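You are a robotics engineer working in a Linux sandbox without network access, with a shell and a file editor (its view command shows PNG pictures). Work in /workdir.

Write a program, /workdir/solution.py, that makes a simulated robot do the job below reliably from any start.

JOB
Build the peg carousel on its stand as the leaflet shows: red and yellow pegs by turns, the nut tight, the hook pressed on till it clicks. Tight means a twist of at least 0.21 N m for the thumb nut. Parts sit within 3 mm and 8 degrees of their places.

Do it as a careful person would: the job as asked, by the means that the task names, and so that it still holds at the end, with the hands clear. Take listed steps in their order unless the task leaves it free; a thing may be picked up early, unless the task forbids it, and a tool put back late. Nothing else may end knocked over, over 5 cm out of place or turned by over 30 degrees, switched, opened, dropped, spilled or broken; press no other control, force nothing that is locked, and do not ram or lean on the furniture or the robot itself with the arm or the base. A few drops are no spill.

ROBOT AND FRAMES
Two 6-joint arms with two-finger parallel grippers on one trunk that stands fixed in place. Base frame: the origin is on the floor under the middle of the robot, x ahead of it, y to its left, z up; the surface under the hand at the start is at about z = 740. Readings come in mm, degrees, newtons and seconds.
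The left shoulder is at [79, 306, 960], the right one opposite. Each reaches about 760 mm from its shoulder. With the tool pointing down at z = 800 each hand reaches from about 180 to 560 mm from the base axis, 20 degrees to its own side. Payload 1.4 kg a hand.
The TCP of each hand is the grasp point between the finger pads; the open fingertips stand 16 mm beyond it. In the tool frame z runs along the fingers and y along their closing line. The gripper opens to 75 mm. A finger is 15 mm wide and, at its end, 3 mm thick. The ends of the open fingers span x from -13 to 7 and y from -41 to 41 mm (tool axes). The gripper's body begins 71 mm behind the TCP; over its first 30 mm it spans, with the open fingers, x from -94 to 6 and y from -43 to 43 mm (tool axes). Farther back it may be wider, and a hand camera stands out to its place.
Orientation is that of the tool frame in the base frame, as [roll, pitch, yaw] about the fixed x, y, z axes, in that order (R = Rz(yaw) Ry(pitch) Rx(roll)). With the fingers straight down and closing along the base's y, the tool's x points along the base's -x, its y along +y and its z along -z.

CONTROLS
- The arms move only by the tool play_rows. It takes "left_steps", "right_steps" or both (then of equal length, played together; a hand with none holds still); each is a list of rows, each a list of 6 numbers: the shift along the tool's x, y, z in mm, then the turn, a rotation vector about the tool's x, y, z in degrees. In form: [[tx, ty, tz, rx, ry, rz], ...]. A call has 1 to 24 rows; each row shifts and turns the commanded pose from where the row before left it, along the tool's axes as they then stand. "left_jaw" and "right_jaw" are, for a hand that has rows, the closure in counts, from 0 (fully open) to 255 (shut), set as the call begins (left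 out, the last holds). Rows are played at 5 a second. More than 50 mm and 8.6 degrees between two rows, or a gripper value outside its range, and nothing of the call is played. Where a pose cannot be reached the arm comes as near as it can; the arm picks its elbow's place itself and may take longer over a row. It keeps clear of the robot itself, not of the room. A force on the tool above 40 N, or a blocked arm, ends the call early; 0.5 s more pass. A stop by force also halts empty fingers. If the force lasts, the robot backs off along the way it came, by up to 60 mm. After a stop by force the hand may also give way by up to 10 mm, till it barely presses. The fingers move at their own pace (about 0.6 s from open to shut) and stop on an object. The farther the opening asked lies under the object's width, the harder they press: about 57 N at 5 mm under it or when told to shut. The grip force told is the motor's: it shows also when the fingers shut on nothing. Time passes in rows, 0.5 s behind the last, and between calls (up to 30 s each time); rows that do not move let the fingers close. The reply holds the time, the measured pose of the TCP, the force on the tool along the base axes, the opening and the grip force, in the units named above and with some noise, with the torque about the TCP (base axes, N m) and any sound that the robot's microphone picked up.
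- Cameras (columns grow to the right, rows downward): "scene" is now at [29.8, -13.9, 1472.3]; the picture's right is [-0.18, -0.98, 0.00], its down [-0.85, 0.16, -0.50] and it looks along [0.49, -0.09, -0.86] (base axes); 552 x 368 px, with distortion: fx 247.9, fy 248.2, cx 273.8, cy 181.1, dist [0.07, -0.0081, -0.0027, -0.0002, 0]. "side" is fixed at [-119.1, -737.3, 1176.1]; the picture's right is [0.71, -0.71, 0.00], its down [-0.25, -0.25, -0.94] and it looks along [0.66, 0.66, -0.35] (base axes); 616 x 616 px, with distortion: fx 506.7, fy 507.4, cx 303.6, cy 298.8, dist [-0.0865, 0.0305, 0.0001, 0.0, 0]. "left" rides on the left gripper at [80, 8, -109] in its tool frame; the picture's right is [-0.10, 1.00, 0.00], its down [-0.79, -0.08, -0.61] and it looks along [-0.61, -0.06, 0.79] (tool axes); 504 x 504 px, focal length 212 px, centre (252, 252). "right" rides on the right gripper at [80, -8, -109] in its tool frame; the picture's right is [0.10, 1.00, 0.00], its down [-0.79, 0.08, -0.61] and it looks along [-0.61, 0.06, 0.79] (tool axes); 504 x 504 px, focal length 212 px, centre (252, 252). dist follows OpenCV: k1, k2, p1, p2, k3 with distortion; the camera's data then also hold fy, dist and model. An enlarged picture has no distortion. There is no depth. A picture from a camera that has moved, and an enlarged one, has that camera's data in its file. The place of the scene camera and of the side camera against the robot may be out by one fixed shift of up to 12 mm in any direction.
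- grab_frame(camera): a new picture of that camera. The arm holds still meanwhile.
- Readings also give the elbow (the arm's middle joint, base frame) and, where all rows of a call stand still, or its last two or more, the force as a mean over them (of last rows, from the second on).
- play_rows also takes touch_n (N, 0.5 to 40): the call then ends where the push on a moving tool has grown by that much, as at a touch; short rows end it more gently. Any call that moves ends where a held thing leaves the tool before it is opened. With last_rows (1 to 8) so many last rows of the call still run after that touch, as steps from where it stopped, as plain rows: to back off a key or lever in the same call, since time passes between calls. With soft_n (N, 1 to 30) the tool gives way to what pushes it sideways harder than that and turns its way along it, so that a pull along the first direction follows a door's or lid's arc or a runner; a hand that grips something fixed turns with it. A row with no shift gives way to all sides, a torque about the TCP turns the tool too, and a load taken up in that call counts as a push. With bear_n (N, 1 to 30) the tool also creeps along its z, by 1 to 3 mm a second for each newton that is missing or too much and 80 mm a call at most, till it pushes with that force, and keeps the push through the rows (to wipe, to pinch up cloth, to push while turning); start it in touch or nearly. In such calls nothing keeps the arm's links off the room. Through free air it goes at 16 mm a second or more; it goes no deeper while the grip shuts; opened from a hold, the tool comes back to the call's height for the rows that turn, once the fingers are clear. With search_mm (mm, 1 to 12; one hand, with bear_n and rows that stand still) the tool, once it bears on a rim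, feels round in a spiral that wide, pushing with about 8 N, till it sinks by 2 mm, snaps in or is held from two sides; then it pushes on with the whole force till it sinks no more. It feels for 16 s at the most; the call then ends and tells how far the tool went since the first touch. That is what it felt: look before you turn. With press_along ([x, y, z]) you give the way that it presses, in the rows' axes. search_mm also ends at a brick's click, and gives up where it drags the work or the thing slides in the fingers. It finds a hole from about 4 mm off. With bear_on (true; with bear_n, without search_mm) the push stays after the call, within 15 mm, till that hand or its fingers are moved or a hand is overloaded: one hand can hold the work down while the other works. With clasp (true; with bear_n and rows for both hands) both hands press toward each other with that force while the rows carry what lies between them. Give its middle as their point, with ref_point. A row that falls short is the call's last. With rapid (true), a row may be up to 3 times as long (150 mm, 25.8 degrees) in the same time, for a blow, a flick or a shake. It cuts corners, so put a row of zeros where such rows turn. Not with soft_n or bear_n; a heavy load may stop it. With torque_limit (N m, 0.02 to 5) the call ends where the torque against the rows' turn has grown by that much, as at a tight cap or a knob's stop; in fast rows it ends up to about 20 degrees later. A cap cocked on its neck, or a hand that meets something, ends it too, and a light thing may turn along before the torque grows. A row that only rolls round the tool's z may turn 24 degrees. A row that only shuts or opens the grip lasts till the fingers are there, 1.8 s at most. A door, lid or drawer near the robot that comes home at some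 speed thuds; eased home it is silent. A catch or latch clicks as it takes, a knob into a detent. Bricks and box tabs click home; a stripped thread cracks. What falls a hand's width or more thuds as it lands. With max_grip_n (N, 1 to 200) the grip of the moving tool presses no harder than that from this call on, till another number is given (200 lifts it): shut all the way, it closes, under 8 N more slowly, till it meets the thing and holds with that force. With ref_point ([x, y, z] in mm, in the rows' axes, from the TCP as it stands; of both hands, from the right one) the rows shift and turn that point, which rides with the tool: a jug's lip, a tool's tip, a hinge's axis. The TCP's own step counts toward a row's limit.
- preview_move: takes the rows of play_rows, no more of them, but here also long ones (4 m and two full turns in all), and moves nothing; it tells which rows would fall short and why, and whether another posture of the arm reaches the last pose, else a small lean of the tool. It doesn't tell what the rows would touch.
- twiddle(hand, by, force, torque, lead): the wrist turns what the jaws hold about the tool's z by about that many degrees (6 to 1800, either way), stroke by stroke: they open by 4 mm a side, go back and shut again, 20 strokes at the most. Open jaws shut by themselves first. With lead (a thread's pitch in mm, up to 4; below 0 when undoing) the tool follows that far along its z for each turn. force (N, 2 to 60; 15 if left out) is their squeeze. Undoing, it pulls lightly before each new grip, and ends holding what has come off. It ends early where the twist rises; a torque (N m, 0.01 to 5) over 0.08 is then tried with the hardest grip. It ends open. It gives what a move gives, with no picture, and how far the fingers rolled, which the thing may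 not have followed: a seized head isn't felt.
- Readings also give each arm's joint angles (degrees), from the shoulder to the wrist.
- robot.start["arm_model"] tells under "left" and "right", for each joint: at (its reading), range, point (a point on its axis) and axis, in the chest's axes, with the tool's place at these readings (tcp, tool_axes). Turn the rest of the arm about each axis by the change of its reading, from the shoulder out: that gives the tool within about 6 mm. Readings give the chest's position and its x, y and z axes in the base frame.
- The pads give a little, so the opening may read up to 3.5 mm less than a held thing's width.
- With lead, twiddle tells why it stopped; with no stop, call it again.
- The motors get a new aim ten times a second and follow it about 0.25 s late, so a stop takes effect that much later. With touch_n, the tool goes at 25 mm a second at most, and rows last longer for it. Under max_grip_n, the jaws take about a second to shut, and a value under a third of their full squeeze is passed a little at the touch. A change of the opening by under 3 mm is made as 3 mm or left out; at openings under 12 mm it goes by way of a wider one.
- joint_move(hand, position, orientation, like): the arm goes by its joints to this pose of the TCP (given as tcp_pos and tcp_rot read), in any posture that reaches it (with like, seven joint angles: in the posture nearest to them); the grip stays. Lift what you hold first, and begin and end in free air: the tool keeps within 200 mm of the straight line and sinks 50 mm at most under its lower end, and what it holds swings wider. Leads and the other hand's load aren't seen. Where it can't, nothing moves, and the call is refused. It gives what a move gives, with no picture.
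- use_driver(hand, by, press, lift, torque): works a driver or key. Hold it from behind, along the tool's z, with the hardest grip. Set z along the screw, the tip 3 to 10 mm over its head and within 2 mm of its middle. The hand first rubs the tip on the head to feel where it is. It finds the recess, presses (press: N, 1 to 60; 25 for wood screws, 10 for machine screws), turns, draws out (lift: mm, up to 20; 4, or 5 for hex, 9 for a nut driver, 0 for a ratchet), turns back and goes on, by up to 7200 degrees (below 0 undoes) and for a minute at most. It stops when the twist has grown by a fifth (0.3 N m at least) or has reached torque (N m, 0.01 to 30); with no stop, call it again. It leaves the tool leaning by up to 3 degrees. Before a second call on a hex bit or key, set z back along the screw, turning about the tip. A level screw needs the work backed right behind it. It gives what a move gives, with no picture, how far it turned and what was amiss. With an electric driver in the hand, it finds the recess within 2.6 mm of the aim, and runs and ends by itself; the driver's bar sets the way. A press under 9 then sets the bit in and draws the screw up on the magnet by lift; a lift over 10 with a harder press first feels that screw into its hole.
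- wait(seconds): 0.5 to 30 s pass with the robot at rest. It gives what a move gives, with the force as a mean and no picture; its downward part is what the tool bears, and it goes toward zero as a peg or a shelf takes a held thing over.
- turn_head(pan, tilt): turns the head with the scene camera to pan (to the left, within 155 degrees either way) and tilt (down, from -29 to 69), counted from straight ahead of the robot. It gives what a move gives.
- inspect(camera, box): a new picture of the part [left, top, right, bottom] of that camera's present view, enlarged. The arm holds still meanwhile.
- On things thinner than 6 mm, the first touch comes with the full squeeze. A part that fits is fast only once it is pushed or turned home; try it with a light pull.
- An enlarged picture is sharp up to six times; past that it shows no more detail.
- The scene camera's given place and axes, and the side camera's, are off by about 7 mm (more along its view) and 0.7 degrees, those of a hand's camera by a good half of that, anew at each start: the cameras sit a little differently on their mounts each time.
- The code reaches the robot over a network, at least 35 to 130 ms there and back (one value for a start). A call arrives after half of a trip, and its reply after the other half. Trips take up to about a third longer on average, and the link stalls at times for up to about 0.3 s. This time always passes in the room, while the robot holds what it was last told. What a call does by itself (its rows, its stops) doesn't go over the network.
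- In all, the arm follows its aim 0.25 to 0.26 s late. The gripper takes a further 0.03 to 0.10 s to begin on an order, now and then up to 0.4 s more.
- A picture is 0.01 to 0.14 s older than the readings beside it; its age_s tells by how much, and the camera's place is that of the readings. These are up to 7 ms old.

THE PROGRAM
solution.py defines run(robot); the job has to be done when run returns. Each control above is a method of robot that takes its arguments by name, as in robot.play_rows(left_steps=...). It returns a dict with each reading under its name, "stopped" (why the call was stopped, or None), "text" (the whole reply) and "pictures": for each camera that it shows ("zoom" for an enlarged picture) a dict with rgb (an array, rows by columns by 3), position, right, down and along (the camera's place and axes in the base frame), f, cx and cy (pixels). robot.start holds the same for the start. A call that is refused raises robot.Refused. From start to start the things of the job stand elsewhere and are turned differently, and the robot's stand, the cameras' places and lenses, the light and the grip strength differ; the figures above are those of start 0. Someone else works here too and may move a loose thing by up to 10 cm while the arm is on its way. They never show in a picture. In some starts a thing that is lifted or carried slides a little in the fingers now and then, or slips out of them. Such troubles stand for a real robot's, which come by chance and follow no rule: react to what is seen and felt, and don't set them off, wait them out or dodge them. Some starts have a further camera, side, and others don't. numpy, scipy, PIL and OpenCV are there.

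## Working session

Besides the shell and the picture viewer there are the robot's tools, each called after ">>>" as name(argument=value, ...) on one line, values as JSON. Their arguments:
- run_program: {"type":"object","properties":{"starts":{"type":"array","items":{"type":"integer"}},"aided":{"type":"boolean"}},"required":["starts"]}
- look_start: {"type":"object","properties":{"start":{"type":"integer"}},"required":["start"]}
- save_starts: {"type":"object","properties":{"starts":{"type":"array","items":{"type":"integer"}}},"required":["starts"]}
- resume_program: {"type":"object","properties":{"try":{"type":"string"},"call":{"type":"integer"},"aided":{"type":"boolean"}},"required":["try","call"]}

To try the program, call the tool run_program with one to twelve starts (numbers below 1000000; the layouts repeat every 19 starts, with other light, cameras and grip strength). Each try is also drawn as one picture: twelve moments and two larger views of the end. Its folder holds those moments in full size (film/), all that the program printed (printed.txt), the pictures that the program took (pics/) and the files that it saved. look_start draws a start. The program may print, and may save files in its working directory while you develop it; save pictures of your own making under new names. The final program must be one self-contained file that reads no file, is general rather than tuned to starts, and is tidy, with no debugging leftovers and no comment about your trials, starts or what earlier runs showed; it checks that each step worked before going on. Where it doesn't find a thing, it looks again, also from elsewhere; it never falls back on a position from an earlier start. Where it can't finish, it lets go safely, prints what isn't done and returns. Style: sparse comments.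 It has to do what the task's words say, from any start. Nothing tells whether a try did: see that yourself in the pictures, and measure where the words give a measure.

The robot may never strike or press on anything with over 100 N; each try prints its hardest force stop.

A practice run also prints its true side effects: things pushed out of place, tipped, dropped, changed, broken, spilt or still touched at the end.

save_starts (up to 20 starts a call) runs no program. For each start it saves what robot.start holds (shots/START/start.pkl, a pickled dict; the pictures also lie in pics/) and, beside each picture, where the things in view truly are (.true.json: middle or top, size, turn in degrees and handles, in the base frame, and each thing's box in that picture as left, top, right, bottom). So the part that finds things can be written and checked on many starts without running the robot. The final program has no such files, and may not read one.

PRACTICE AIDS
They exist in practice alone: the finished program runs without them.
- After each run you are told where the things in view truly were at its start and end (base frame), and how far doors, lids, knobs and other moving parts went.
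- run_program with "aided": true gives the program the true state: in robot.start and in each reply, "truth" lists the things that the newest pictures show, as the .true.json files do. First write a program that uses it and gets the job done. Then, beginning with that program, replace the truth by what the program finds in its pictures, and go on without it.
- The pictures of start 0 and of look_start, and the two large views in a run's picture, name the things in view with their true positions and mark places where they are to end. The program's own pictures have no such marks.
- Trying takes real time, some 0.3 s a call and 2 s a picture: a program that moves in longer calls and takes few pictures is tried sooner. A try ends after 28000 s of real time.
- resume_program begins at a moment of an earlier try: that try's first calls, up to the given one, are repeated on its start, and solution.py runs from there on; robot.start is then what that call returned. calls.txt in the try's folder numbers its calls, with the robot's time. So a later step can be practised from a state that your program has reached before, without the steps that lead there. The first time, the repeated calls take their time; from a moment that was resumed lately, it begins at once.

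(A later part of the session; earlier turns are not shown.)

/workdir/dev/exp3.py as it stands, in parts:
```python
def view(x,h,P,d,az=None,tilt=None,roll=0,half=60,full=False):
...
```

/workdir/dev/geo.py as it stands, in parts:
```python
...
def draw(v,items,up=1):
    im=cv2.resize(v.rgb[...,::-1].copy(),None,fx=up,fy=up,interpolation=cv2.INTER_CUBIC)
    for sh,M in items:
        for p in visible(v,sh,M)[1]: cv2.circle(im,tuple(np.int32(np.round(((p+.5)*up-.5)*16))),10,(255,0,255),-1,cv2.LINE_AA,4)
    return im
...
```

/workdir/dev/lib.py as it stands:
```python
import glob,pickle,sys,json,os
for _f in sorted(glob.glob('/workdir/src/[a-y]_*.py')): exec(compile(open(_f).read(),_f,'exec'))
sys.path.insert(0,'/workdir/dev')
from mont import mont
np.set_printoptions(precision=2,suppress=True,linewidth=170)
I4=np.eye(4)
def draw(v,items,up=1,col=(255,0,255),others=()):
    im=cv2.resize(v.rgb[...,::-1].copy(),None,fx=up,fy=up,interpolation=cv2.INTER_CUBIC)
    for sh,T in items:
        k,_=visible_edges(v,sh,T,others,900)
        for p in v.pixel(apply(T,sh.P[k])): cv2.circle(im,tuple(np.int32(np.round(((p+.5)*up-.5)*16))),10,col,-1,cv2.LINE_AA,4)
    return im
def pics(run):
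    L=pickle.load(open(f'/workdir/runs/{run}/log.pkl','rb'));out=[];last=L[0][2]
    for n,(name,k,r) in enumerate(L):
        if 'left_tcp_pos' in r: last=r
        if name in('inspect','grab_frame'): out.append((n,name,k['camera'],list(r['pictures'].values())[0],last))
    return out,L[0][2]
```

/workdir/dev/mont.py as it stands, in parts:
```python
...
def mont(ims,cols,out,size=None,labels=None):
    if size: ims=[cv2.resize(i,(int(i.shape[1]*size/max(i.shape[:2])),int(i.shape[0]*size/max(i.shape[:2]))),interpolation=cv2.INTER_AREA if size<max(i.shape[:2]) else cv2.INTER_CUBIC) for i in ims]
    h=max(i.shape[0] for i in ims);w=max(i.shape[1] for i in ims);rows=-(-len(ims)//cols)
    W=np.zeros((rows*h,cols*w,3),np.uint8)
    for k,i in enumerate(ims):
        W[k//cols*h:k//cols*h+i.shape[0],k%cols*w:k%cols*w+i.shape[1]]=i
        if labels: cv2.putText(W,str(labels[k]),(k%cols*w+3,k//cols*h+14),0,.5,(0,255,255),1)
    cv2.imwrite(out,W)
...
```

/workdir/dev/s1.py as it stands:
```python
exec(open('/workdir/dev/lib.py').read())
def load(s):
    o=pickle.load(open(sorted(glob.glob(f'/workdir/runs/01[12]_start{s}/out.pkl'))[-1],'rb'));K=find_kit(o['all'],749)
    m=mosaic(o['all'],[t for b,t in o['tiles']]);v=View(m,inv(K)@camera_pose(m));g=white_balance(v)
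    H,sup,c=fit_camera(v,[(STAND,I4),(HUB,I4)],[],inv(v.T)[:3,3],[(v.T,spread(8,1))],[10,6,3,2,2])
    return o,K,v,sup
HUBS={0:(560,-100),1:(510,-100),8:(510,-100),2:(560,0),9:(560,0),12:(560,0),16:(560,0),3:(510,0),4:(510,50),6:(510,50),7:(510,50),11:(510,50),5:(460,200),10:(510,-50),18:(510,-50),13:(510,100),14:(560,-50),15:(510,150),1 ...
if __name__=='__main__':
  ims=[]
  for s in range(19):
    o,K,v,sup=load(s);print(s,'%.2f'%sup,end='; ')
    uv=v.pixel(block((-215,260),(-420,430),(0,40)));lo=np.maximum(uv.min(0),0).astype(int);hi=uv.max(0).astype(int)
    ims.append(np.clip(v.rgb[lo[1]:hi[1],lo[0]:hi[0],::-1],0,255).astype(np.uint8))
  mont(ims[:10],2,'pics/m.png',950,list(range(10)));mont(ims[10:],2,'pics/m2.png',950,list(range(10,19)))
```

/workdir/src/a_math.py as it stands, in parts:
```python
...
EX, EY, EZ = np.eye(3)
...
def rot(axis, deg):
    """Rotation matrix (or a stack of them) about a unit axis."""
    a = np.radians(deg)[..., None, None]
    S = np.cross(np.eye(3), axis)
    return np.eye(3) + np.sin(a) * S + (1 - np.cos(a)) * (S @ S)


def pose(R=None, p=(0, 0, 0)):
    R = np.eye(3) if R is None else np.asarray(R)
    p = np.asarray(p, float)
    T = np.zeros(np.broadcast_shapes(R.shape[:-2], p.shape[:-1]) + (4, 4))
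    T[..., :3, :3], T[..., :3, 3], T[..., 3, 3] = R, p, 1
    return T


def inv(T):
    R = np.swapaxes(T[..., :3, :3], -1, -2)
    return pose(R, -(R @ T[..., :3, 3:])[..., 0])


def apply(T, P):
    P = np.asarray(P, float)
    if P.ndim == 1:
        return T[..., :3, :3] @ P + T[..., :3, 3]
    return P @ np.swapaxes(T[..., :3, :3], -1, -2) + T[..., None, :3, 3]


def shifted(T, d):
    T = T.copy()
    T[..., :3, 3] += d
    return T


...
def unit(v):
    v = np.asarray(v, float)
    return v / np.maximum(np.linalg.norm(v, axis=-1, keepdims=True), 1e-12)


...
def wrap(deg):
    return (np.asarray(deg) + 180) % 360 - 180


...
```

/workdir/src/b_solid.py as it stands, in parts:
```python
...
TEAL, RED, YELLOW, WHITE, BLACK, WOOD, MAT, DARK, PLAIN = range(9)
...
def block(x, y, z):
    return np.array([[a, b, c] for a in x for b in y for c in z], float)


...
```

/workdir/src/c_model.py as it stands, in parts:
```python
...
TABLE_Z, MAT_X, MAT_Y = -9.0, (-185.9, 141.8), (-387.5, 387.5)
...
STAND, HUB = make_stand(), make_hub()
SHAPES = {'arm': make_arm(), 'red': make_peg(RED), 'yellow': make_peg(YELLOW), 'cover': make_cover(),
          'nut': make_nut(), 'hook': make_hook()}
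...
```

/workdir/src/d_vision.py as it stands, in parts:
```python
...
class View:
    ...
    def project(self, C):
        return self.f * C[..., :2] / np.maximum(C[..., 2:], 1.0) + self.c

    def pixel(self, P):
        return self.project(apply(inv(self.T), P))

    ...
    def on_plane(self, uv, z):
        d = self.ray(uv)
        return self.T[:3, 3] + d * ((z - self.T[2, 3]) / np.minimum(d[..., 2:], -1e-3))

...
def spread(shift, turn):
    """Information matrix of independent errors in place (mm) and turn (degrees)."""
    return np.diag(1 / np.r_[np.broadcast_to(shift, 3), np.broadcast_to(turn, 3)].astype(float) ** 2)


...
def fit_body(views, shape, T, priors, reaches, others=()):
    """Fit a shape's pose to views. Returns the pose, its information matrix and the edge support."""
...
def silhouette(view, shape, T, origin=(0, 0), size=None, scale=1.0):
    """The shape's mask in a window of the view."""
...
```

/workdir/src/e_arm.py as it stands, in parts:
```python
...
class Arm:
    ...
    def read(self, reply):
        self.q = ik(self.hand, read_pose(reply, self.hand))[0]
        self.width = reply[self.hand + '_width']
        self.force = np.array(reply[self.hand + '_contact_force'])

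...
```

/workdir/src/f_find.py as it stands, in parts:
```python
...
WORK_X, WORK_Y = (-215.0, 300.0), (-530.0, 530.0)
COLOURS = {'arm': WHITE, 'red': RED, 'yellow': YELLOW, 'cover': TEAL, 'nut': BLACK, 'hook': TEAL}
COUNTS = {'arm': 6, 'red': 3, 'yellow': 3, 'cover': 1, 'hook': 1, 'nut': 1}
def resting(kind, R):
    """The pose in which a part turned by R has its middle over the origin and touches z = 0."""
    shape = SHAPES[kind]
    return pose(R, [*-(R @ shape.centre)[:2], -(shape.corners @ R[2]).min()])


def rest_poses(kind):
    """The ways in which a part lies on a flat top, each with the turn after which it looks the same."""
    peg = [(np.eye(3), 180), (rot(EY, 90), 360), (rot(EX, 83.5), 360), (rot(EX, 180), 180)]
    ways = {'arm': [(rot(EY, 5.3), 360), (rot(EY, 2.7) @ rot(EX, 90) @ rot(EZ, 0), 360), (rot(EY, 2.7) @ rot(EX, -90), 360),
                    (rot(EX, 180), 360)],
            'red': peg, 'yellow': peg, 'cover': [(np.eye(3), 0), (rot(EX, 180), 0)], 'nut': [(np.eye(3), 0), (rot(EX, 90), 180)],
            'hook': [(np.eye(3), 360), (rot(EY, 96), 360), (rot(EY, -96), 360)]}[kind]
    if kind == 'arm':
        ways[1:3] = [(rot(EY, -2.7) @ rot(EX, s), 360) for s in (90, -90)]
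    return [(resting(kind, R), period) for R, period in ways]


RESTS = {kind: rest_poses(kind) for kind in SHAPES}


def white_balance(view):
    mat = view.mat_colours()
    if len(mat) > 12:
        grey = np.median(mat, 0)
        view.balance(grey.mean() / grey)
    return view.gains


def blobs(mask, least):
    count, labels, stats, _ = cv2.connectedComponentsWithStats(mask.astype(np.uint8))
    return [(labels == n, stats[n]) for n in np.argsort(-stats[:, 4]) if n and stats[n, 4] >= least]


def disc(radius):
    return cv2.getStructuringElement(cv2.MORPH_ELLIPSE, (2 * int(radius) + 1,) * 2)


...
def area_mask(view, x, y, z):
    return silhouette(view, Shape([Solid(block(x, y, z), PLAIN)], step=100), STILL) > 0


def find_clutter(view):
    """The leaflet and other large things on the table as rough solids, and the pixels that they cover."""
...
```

View /workdir/pics/m.png

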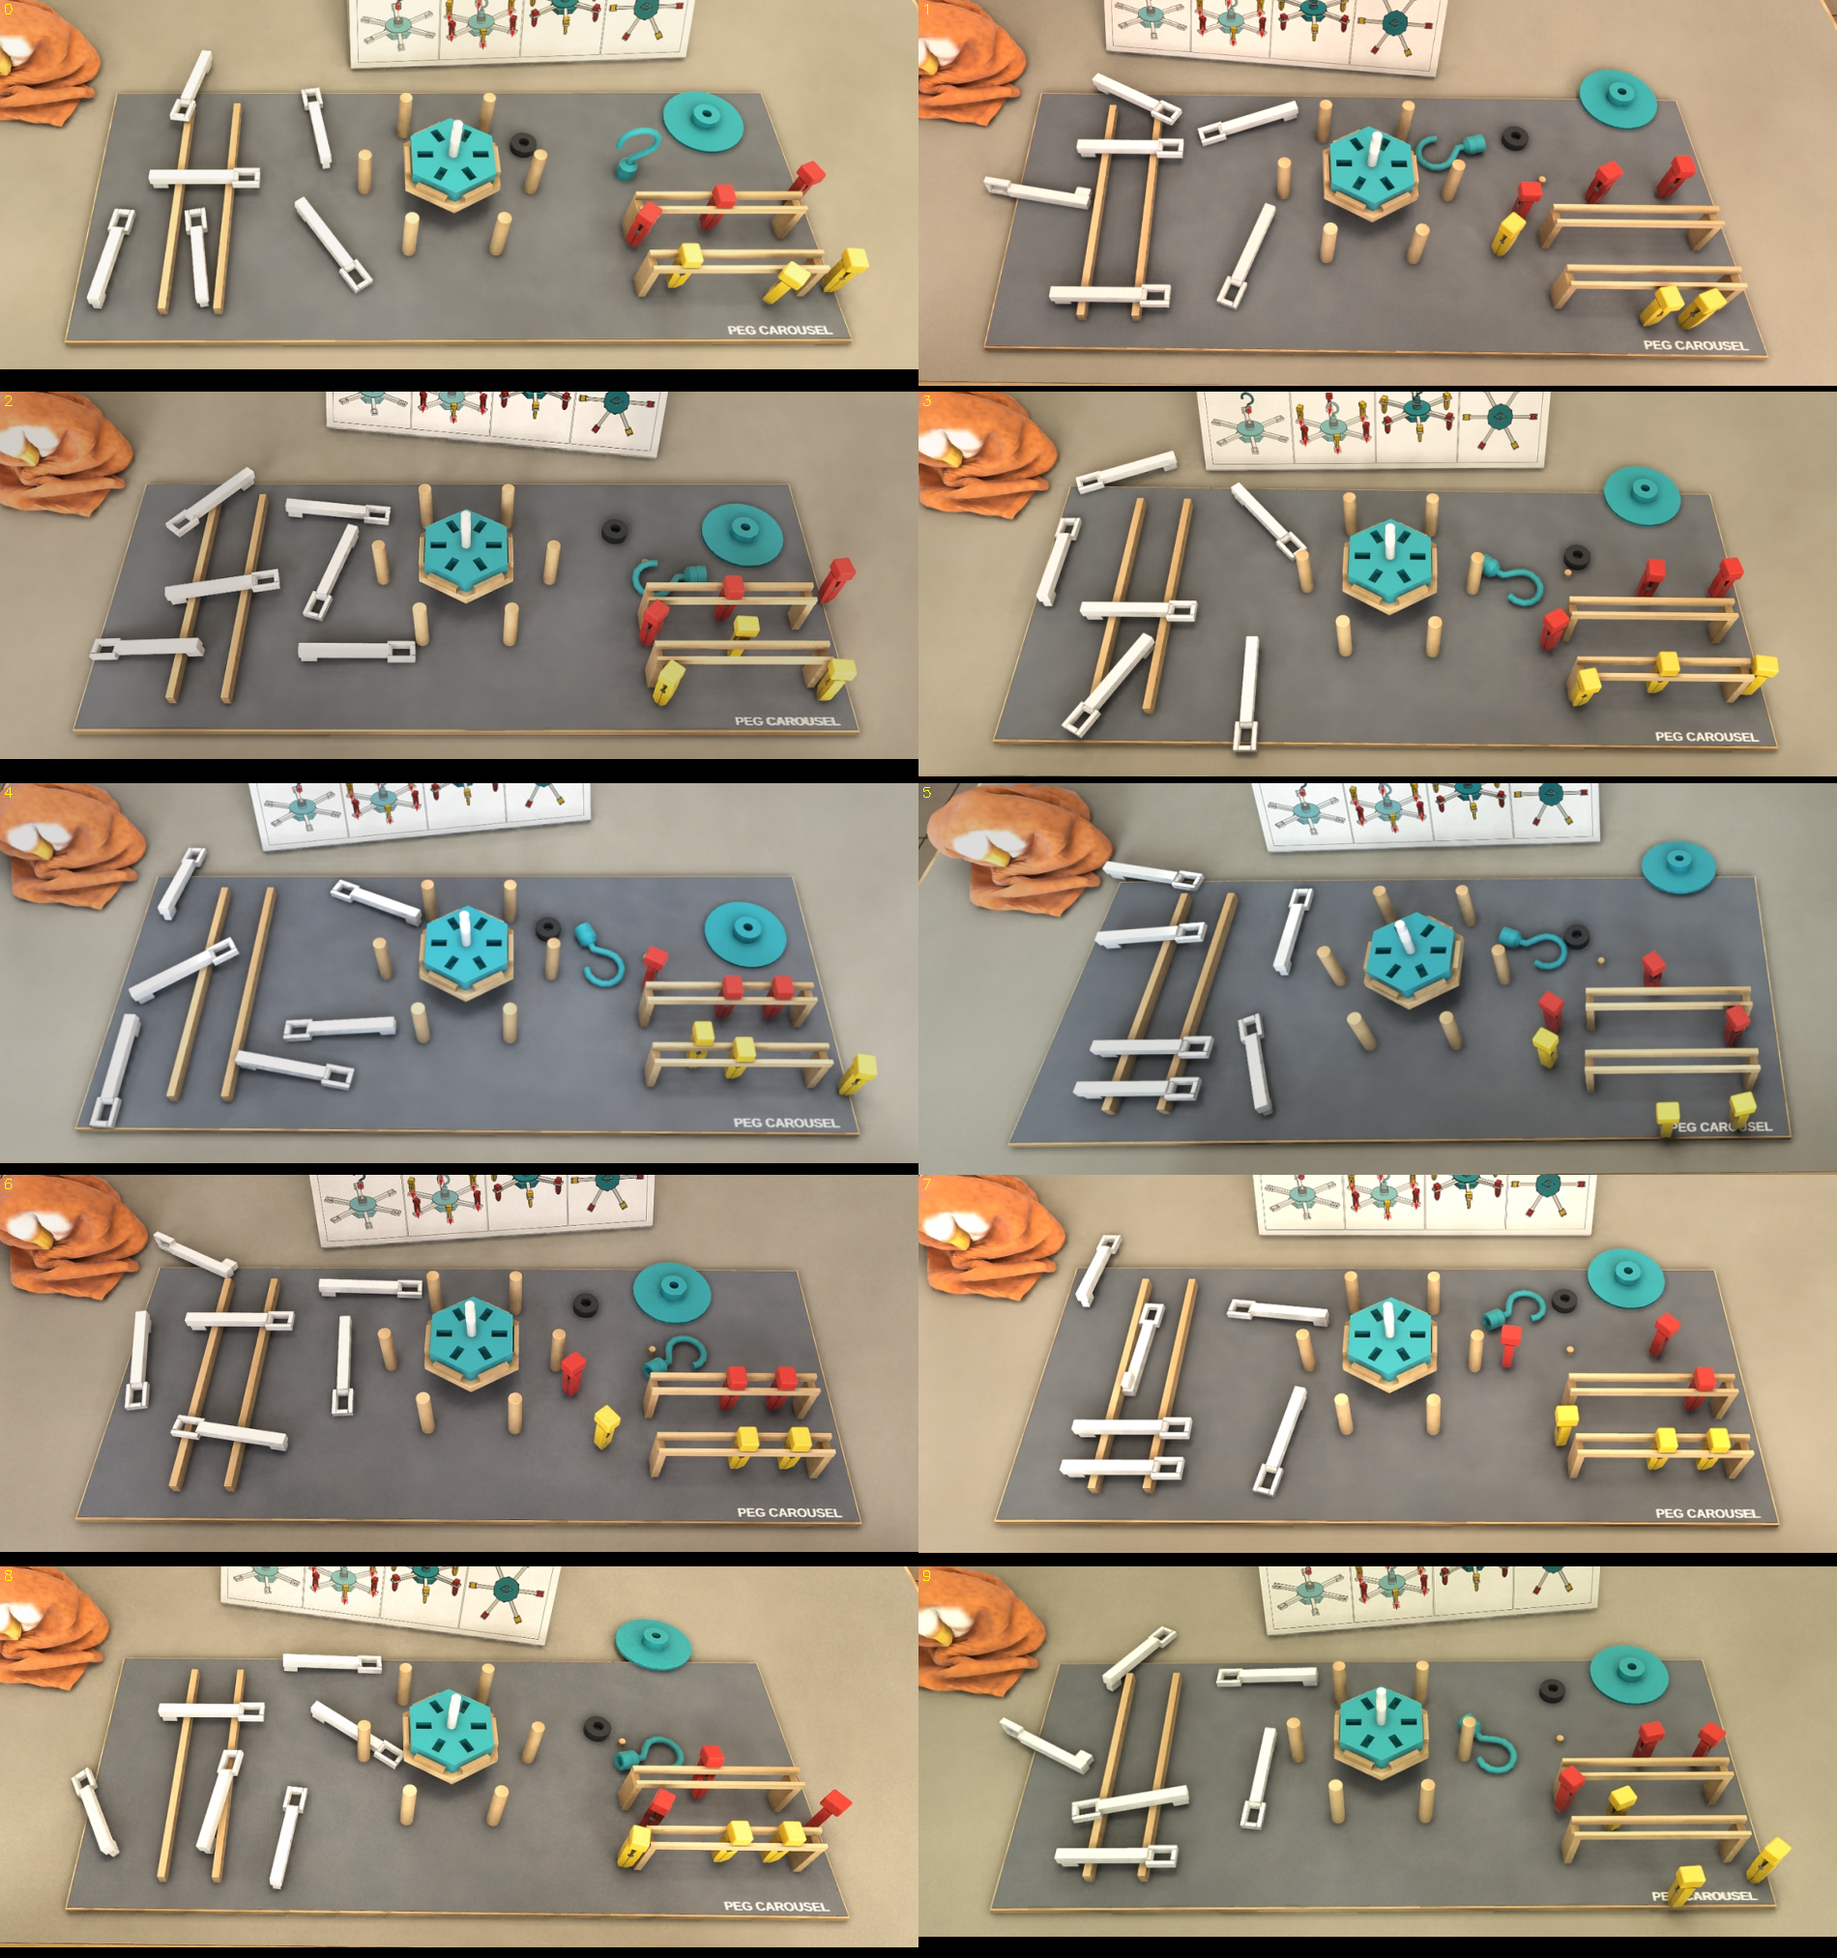

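View /workdir/pics/m2.png

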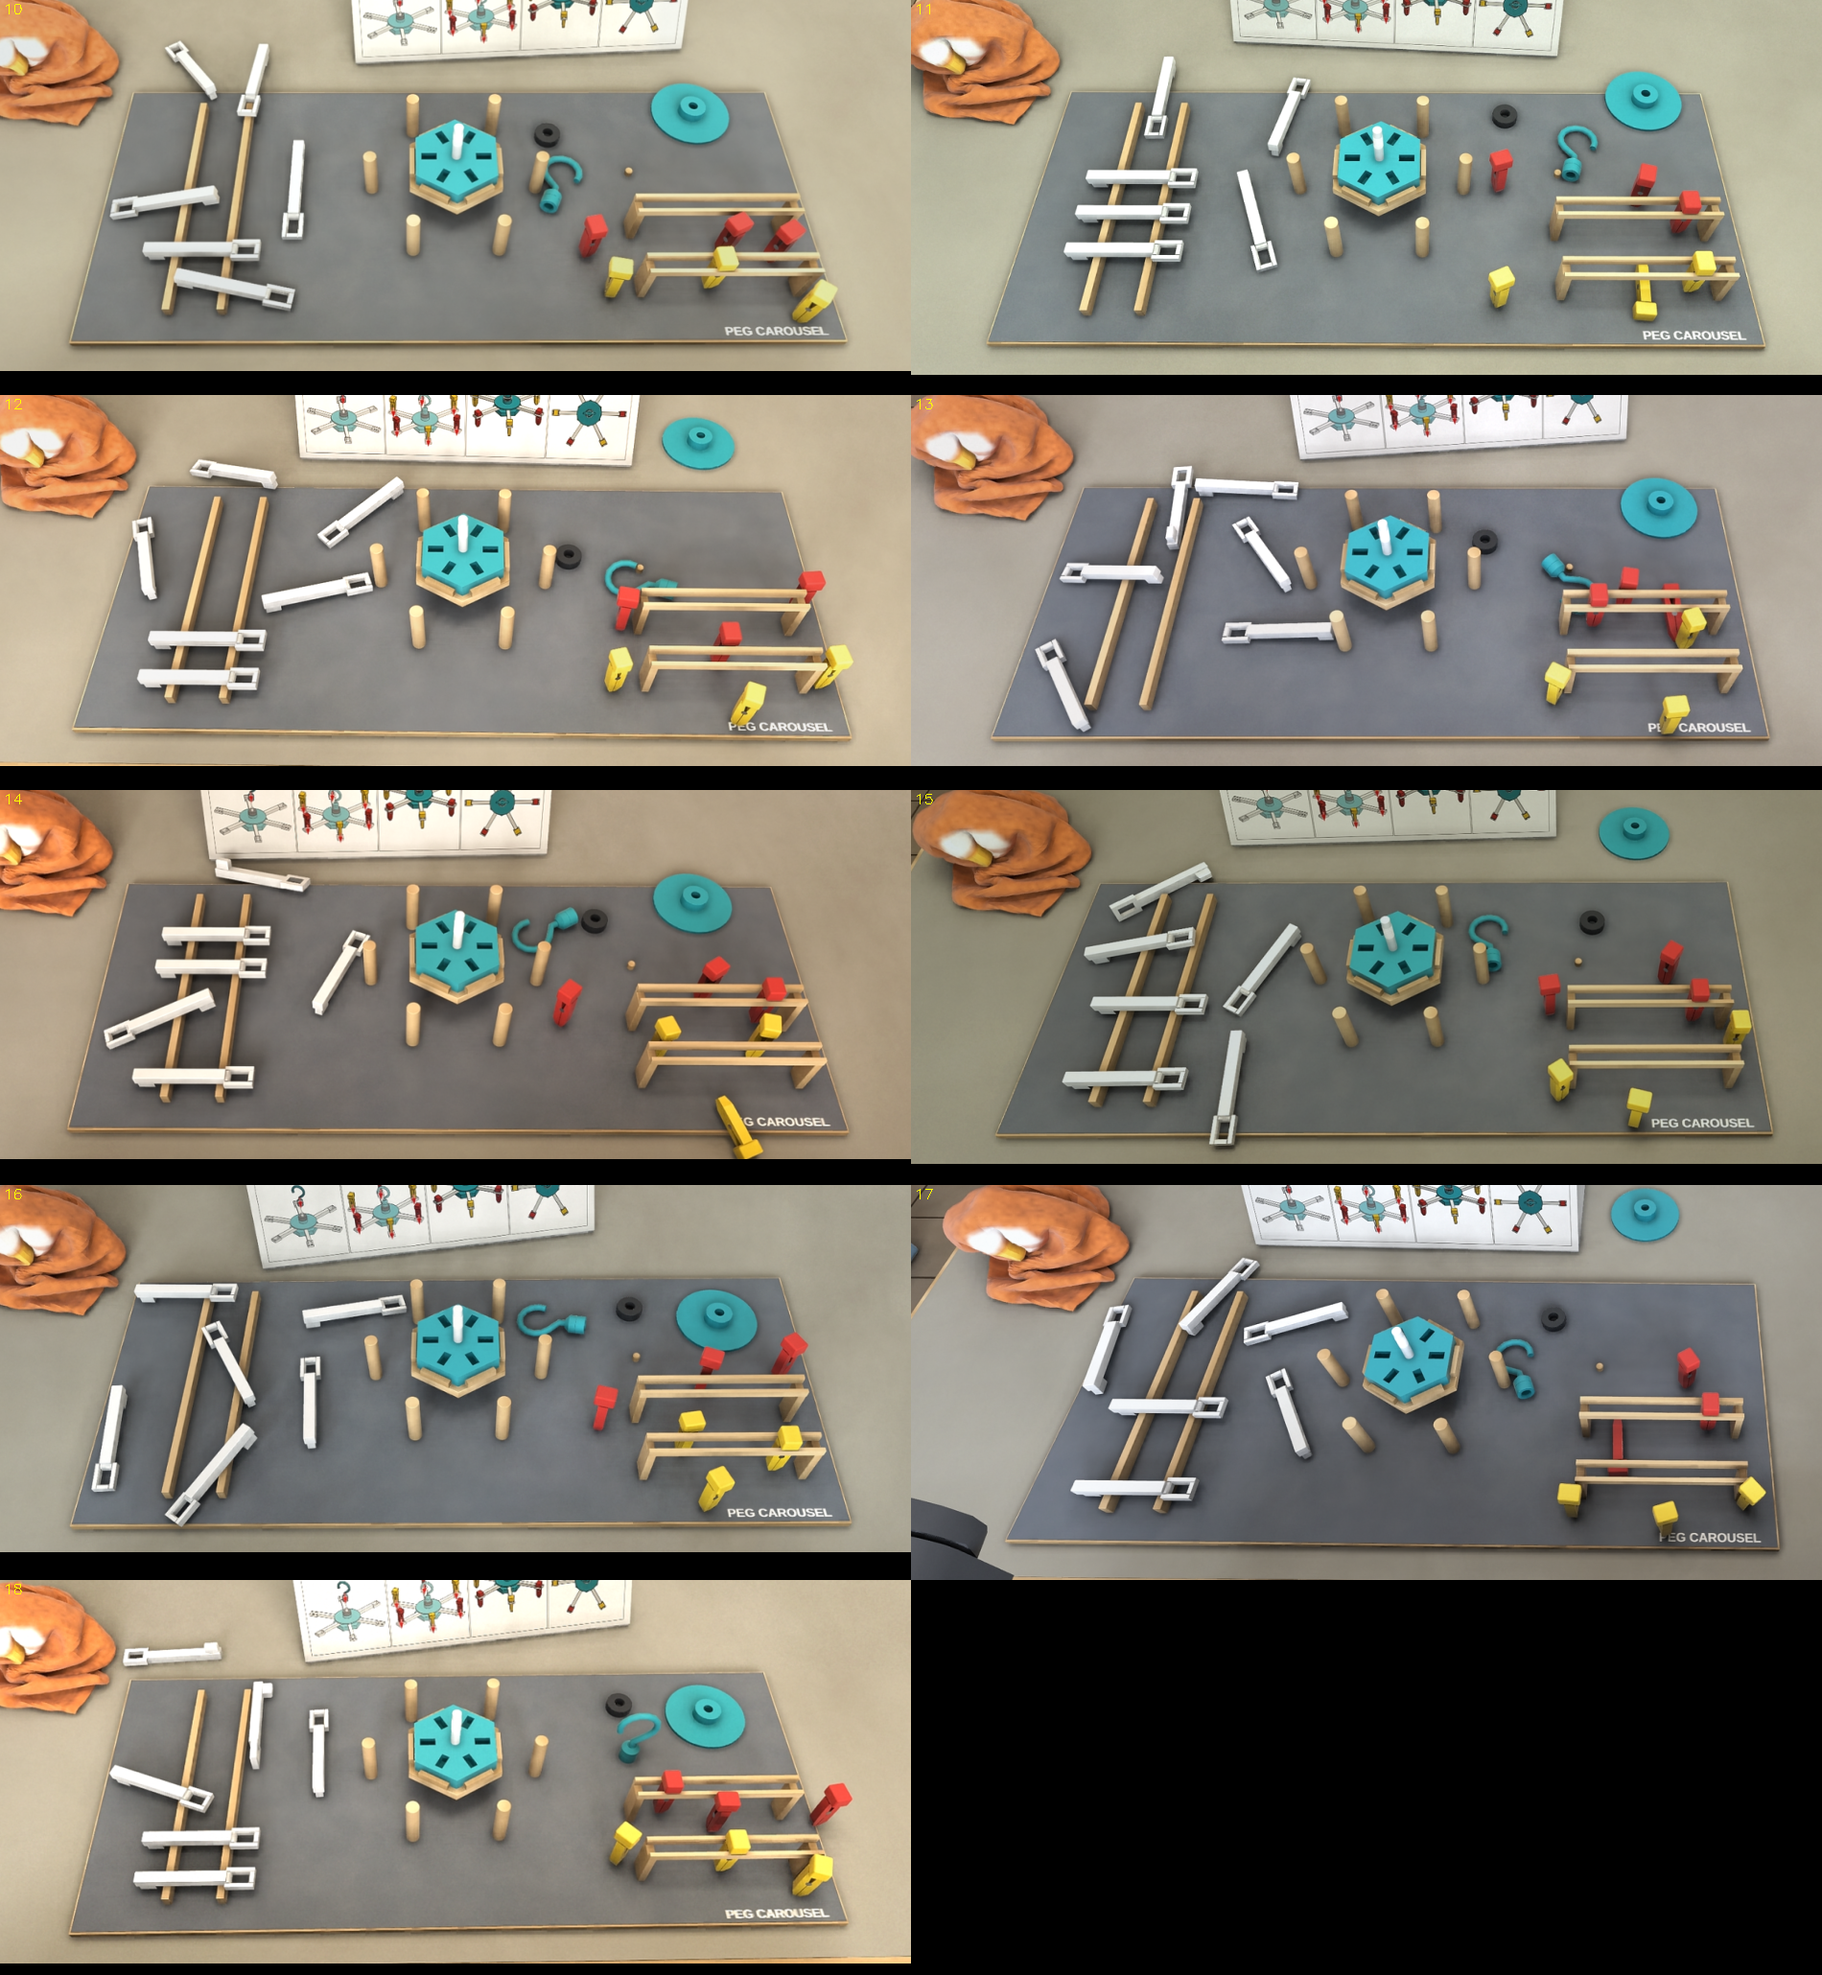

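```bash
cd /workdir; python3 - <<'E'
s=open('src/f_find.py').read()
a=s.index("def rest_poses(kind):");b=s.index("def white_balance")
s=s[:a]+'''def rest_poses(kind):
    """The ways in which a part lies on a flat top, each with the turn after which it looks the same."""
    upright, upturned = np.eye(3), rot(EX, 180)
    peg = [(upright, 180), (rot(EY, 96), 360), (rot(EX, 97), 360), (upturned, 180)]
    ways = {'arm': [(rot(EY, 5.3), 360), *((rot(EY, -2.9) @ rot(EX, a), 360) for a in (90, -90)), (upturned, 360)],
            'red': peg, 'yellow': peg, 'cover': [(upright, 1), (upturned, 1)], 'nut': [(upright, 1), (rot(EX, 90), 180)],
            'hook': [(upright, 360), (rot(EY, 96), 360), (rot(EY, -96), 360)]}[kind]
    return [(resting(kind, R), period) for R, period in ways]


RESTS = {kind: rest_poses(kind) for kind in SHAPES}


'''+s[b:]
s+='''

class Part:
    """A part with its pose and that pose's information matrix."""

    def __init__(self, kind, T, info):
        self.kind, self.shape, self.T, self.info = kind, SHAPES[kind], T, info
        self.place, self.tries = None, 0

    @property
    def body(self):
        return self.shape, self.T

    @property
    def centre(self):
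        return apply(self.T, self.shape.centre)


def evidence(view, colour, ignored):
    """Per pixel: 1 for this colour, -1 for background, near 0 for what may hide a part."""
    share = view.share(colour)
    hiding = np.max([view.share(c) for c in (WOOD, TEAL, RED, YELLOW, WHITE) if c != colour], 0)
    return np.where(ignored, -0.15, share - (1 - share) * (1 - 0.85 * hiding)).astype(np.float32)


def window(view, centre, radius):
    """Corner and size of the part of the view that shows a ball, and the pixels to a millimetre there."""
    C = apply(inv(view.T), centre)
    px = view.f / max(C[2], 30)
    half = radius * px * np.linalg.norm(C) / max(C[2], 30)
    low = np.clip(view.project(C) - half, 0, [view.w - 2, view.h - 2]).astype(int)
    high = np.clip(view.project(C) + half, low + 2, [view.w, view.h]).astype(int)
    return low, high - low, px


def covered(view, weight, shape, T):
    """The evidence under a part's outline in square millimetres, and its mean."""
    low, size, px = window(view, apply(T, shape.centre), shape.radius + 2)
    mask = silhouette(view, shape, T, low, tuple(size[::-1])) > 0
    values = weight[low[1]:low[1] + size[1], low[0]:low[0] + size[0]][mask]
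    return values.sum() / px ** 2, values.mean() if len(values) else -1.0


def guesses(view, kind, weight, spot):
    """Resting poses near a spot on the mat whose outlines cover the most evidence, the best first."""
    shape, found = SHAPES[kind], []
    low, size, px = window(view, spot, 2 * shape.radius + 15)
    scale = min(1.0, 0.6 / px)
    patch = cv2.resize(weight[low[1]:low[1] + size[1], low[0]:low[0] + size[0]], None, fx=scale, fy=scale,
                       interpolation=cv2.INTER_AREA)
    for way, (rest, period) in enumerate(RESTS[kind]):
        height = apply(rest, shape.centre)[2]
        middle = view.on_plane(view.pixel(spot), height)
        for yaw in range(0, period, 5 if kind == 'arm' else 10):
            T = pose(rot(EZ, yaw), [*middle[:2], 0]) @ rest
            mask = silhouette(view, shape, T, low, patch.shape, scale)
            x, y, w, h = cv2.boundingRect(mask)
            if w:
                _, best, _, at = cv2.minMaxLoc(cv2.matchTemplate(patch, mask[y:y + h, x:x + w].astype(np.float32), cv2.TM_CCORR))
                moved = view.on_plane(view.pixel(middle) + (np.array(at) - [x, y]) / scale, height)
                found.append((best, way, yaw, shifted(T, moved - middle)))
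    found.sort(key=lambda f: -f[0])
    kept = []
    for f in found:
        if f[0] > 0.6 * found[0][0] and all(f[1] != g[1] or abs(wrap(f[2] - g[2])) > 20 for g in kept):
            kept.append(f)
    return [f[3] for f in kept[:8]]


def floor_height(P):
    on_mat = (P[..., 0] > MAT_X[0]) & (P[..., 0] < MAT_X[1]) & (np.abs(P[..., 1]) < MAT_Y[1])
    return np.where(on_mat, 0.0, TABLE_Z)


def to_rest(shape, T, ray):
    """Slide a part along the line of sight until it lies on something. Returns the pose and how far it sinks in."""
    steps = np.arange(-24, 25, 0.5)
    P = apply(T, shape.P[::3]) + steps[:, None, None] * ray
    room = (P[..., 2] - floor_height(P)).min(1)
    for s in STAND.solids:
        near = ((P > s.low - 1) & (P < s.high + 1)).all(-1)
        depth = np.full(near.shape, 9.0)
        depth[near] = s.depth(P[near])
        room = np.minimum(room, depth.min(1))
    n = np.flatnonzero(room >= min(room.max() - 0.2, -0.4))[-1]
    return shifted(T, steps[n] * ray), max(0.0, -room[n])


def best_pose(view, kind, weight, starts, others):
    """Of some starting poses, the one that fits best: its worth, the mean evidence, the edge support and the part."""
    shape, results = SHAPES[kind], []
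    for start in starts:
        px = window(view, apply(start, shape.centre), 1)[2]
        reaches = np.clip(np.array([5, 3, 2]) * px, 2.5, 24)
        T, _, _ = fit_body([view], shape, start, [(start, spread([8, 8, 1], [3, 3, 10]))], reaches[:2], others)
        T, _ = to_rest(shape, T, unit(apply(T, shape.centre) - view.T[:3, 3]))
        T, info, support = fit_body([view], shape, T, [(T, spread([8, 8, 2.5], 6))], reaches[1:], others)
        area, mean = covered(view, weight, shape, T)
        results.append((max(area, 0) * (0.5 + support), mean, support, Part(kind, T, info)))
    return max(results, key=lambda r: r[0], default=(0, 0, 0, None))


def find_parts(view, kind, count, known, ignored):
    """Up to count more parts of a kind, besides the known bodies, outside the ignored pixels."""
    colour, found = COLOURS[kind], []
    px = view.f / np.linalg.norm(view.T[:3, 3])
    ignored = ignored.copy()

    def explain(shape, T):
        ignored[cv2.dilate(silhouette(view, shape, T), disc(1.5 * px + 0.5)) > 0] = True

    for shape, T in known:
        if (shape.colour == colour).any():
            explain(shape, T)
    tried = np.zeros_like(ignored)
    for _ in range(count + 6):
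        weight = evidence(view, colour, ignored)
        solid = cv2.morphologyEx(((weight > 0.2) & ~tried).astype(np.uint8), cv2.MORPH_OPEN, disc(2.2 * px))
        spots = blobs(solid, 60 * px * px)
        if not spots or len(found) == count:
            break
        mask = spots[0][0]
        spot = view.on_plane(np.argwhere(mask).mean(0)[::-1], 10)
        _, mean, support, part = best_pose(view, kind, weight, guesses(view, kind, weight, spot),
                                           list(known) + [p.body for p in found])
        if part and mean > 0.3 and support > 0.45:
            part.seen = mean, support
            found.append(part)
            explain(*part.body)
        else:
            tried |= mask
    return found
'''
open('src/f_find.py','w').write(s)
E
cat > dev/s3.py <<'E'
exec(open('/workdir/dev/s1.py').read().split("if __name__")[0])
NAMES={'carousel arm':'arm','hub cover':'cover','red hanging peg':'red','yellow hanging peg':'yellow','thumb nut':'nut','swivel hook':'hook'}
def survey(s):
    o,K,v,sup=load(s);sol,cov=find_clutter(v)
    ign=cov|~area_mask(v,WORK_X,WORK_Y,(TABLE_Z,40))
    known=[(STAND,I4),(HUB,I4)];parts=[]
    for kind in ('cover','hook','red','yellow','nut','arm'):
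        f=find_parts(v,kind,COUNTS[kind],known,ign);parts+=f;known+=[p.body for p in f]
    return o,K,v,sol,parts
if __name__=='__main__':
  ims=[];W={}
  for s in map(int,sys.argv[1:] or range(19)):
    t=time.time();o,K,v,sol,parts=survey(s);t=time.time()-t
    tr={}
    for x in (o['truth'] or [])+o['start']['truth']:
        if x['name'] in NAMES and all(np.linalg.norm(np.array(x['centre'])-y)>3 for y in tr.get(NAMES[x['name']],[])): tr.setdefault(NAMES[x['name']],[]).append(np.array(x['centre']))
    off=np.array([*HUBS[s],749.]);bad=[];E=[]
    for p in parts:
        d=min((p.centre+off-c for c in tr.get(p.kind,[off*9])),key=np.linalg.norm);E.append(np.linalg.norm(d))
        if E[-1]>3.5 or p.seen[0]<.45 or p.seen[1]<.6: bad.append(f'{p.kind}{p.centre[:2].round()} d{d.round(0)} m{p.seen[0]:.2f} s{p.seen[1]:.2f}')
    print(s,len(parts),'%.1fs med %.1f'%(t,np.median(E)),'|'.join(bad))
    W[s]=(K,[(p.kind,p.T,p.info) for p in parts],[x.points for x in sol])
    uv=v.pixel(block((-215,260),(-420,430),(0,40)));lo=np.maximum(uv.min(0),0).astype(int);hi=uv.max(0).astype(int)
    v.rgb=np.clip(v.rgb,0,255).astype(np.uint8)
    cv2.imwrite(f'pics/det{s}.png',draw(v,[p.body for p in parts],2)[lo[1]*2:hi[1]*2,lo[0]*2:hi[0]*2])
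  if len(W)==19: pickle.dump(W,open('dev/worlds.pkl','wb'))
E
python3 dev/s3.py
```

```text
0 15 6.6s med 1.2 yellow[-146. -313.] d[-1.  1. -0.] m0.44 s0.77|yellow[-125. -221.] d[ 0. -1. -1.] m0.30 s0.82|nut[-20. 273.] d[-78. 363.  10.] m0.52 s0.49|arm[144. 292.] d[ 1. -2. 13.] m0.58 s0.76
1 15 7.8s med 0.6 arm[121. 270.] d[-2.  1.  4.] m0.51 s0.82
2 13 7.4s med 0.6 yellow[-152. -196.] d[-0. -0.  0.] m0.30 s0.81
3 15 7.1s med 0.7 nut[-66. 272.] d[-108.  485.    9.] m0.79 s0.50|arm[159. 320.] d[-5. -2.  4.] m0.81 s0.95
4 15 7.8s med 0.7 cover[  46. -312.] d[-9.  4. -1.] m0.94 s0.90|arm[-10. 312.] d[-4. -2.  5.] m0.75 s0.83|arm[125. 353.] d[-7. -1.  3.] m0.47 s0.74
5 15 7.5s med 0.9 cover[ 163. -296.] d[ 2. -0.  1.] m0.81 s0.51|arm[147. 347.] d[-2. -1.  4.] m0.75 s0.86
6 15 7.8s med 0.8 nut[-124.  221.] d[-207.  349.    9.] m0.39 s0.46|arm[158. 347.] d[-3.  0.  5.] m0.70 s0.76
7 15 7.3s med 0.6 arm[131. 358.] d[-8. -2.  3.] m0.64 s0.79
8 15 6.9s med 1.0 red[ -25. -280.] d[ 17. -14. -23.] m0.48 s0.46|arm[-67. 245.] d[-1.  1. 10.] m0.83 s0.84|arm[-81. 376.] d[-4. -2.  2.] m0.72 s0.77
9 15 6.8s med 0.7 cover[ 107. -290.] d[-11.   5.  -1.] m0.93 s0.95|yellow[ -94. -238.] d[-0.  0. -0.] m0.40 s0.80|arm[148. 288.] d[-1. -3.  3.] m0.56 s0.78
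10 12 6.0s med 1.1 nut[-113.  217.] d[-185.  329.    9.] m0.76 s0.61|arm[153. 237.] d[ 0. -0. 12.] m0.65 s0.82|arm[170. 316.] d[-8. -4.  3.] m0.64 s0.78
11 15 6.7s med 0.6 yellow[-127. -273.] d[-0.  1.  4.] m0.59 s0.77|nut[-64. 269.] d[-166.  413.   10.] m0.93 s0.53|arm[129. 270.] d[-2. -2.  5.] m0.43 s0.72
12 15 7.0s med 0.8 cover[ 221. -296.] d[-12.   6.  -1.] m0.91 s0.97|hook[  -2. -197.] d[-1. -0. -0.] m0.37 s0.71|nut[-110.  269.] d[-145.  389.   10.] m0.95 s0.54|arm[165. 289.] d[ 5.  4. -5.] m0.71 s0.82
13 15 7.1s med 0.8 hook[  -5. -199.] d[1. 0. 0.] m0.43 s0.72|red[ -45. -308.] d[-2.  2.  6.] m0.42 s0.62|arm[107. 262.] d[-1.  0. -0.] m0.40 s0.67
14 15 6.9s med 0.9 yellow[-100. -206.] d[-0. -0. -0.] m0.45 s0.84|arm[150. 224.] d[-1. -4. -1.] m0.61 s0.72
15 15 8.1s med 0.7 cover[ 221. -278.] d[-12.   2.  -0.] m0.91 s0.97|arm[ 34. 293.] d[-2. -5.  3.] m0.67 s0.78
16 15 7.6s med 0.8 yellow[-103. -231.] d[-1.  0.  0.] m0.41 s0.81|arm[109. 317.] d[-2. -3.  2.] m0.72 s0.81
17 14 8.2s med 1.0 red[ -80. -224.] d[-1. -0.  4.] m0.63 s0.99|arm[-135.  268.] d[-0.  2. 10.] m0.75 s0.72
18 15 7.0s med 0.8 nut[-65. 272.] d[-155.  472.   10.] m0.77 s0.47
```

```bash
cd /workdir; cat > dev/s4.py <<'E'
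exec(open('/workdir/dev/s1.py').read().split("if __name__")[0])
ims=[]
for s in map(int,sys.argv[1:]):
    o,K,v,sup=load(s)
    uv=v.pixel(block((-215,260),(-420,430),(0,40)));lo=np.maximum(uv.min(0),0).astype(int);hi=uv.max(0).astype(int)
    im=np.dstack([v.share(TEAL)+v.share(WHITE)+.6*v.share(BLACK),v.share(TEAL)+v.share(YELLOW)+v.share(WHITE)+.25*v.share(WOOD),v.share(RED)+v.share(YELLOW)+v.share(WHITE)+.4*v.share(WOOD)])
    ims+=[cv2.imread(f'pics/det{s}.png'),np.clip(im*255,0,255).astype(np.uint8)[lo[1]:hi[1],lo[0]:hi[0]]]
mont(ims,2,'pics/m.png',950)
E
python3 dev/s4.py 10 2 0 4
```

```text
(no output)
```

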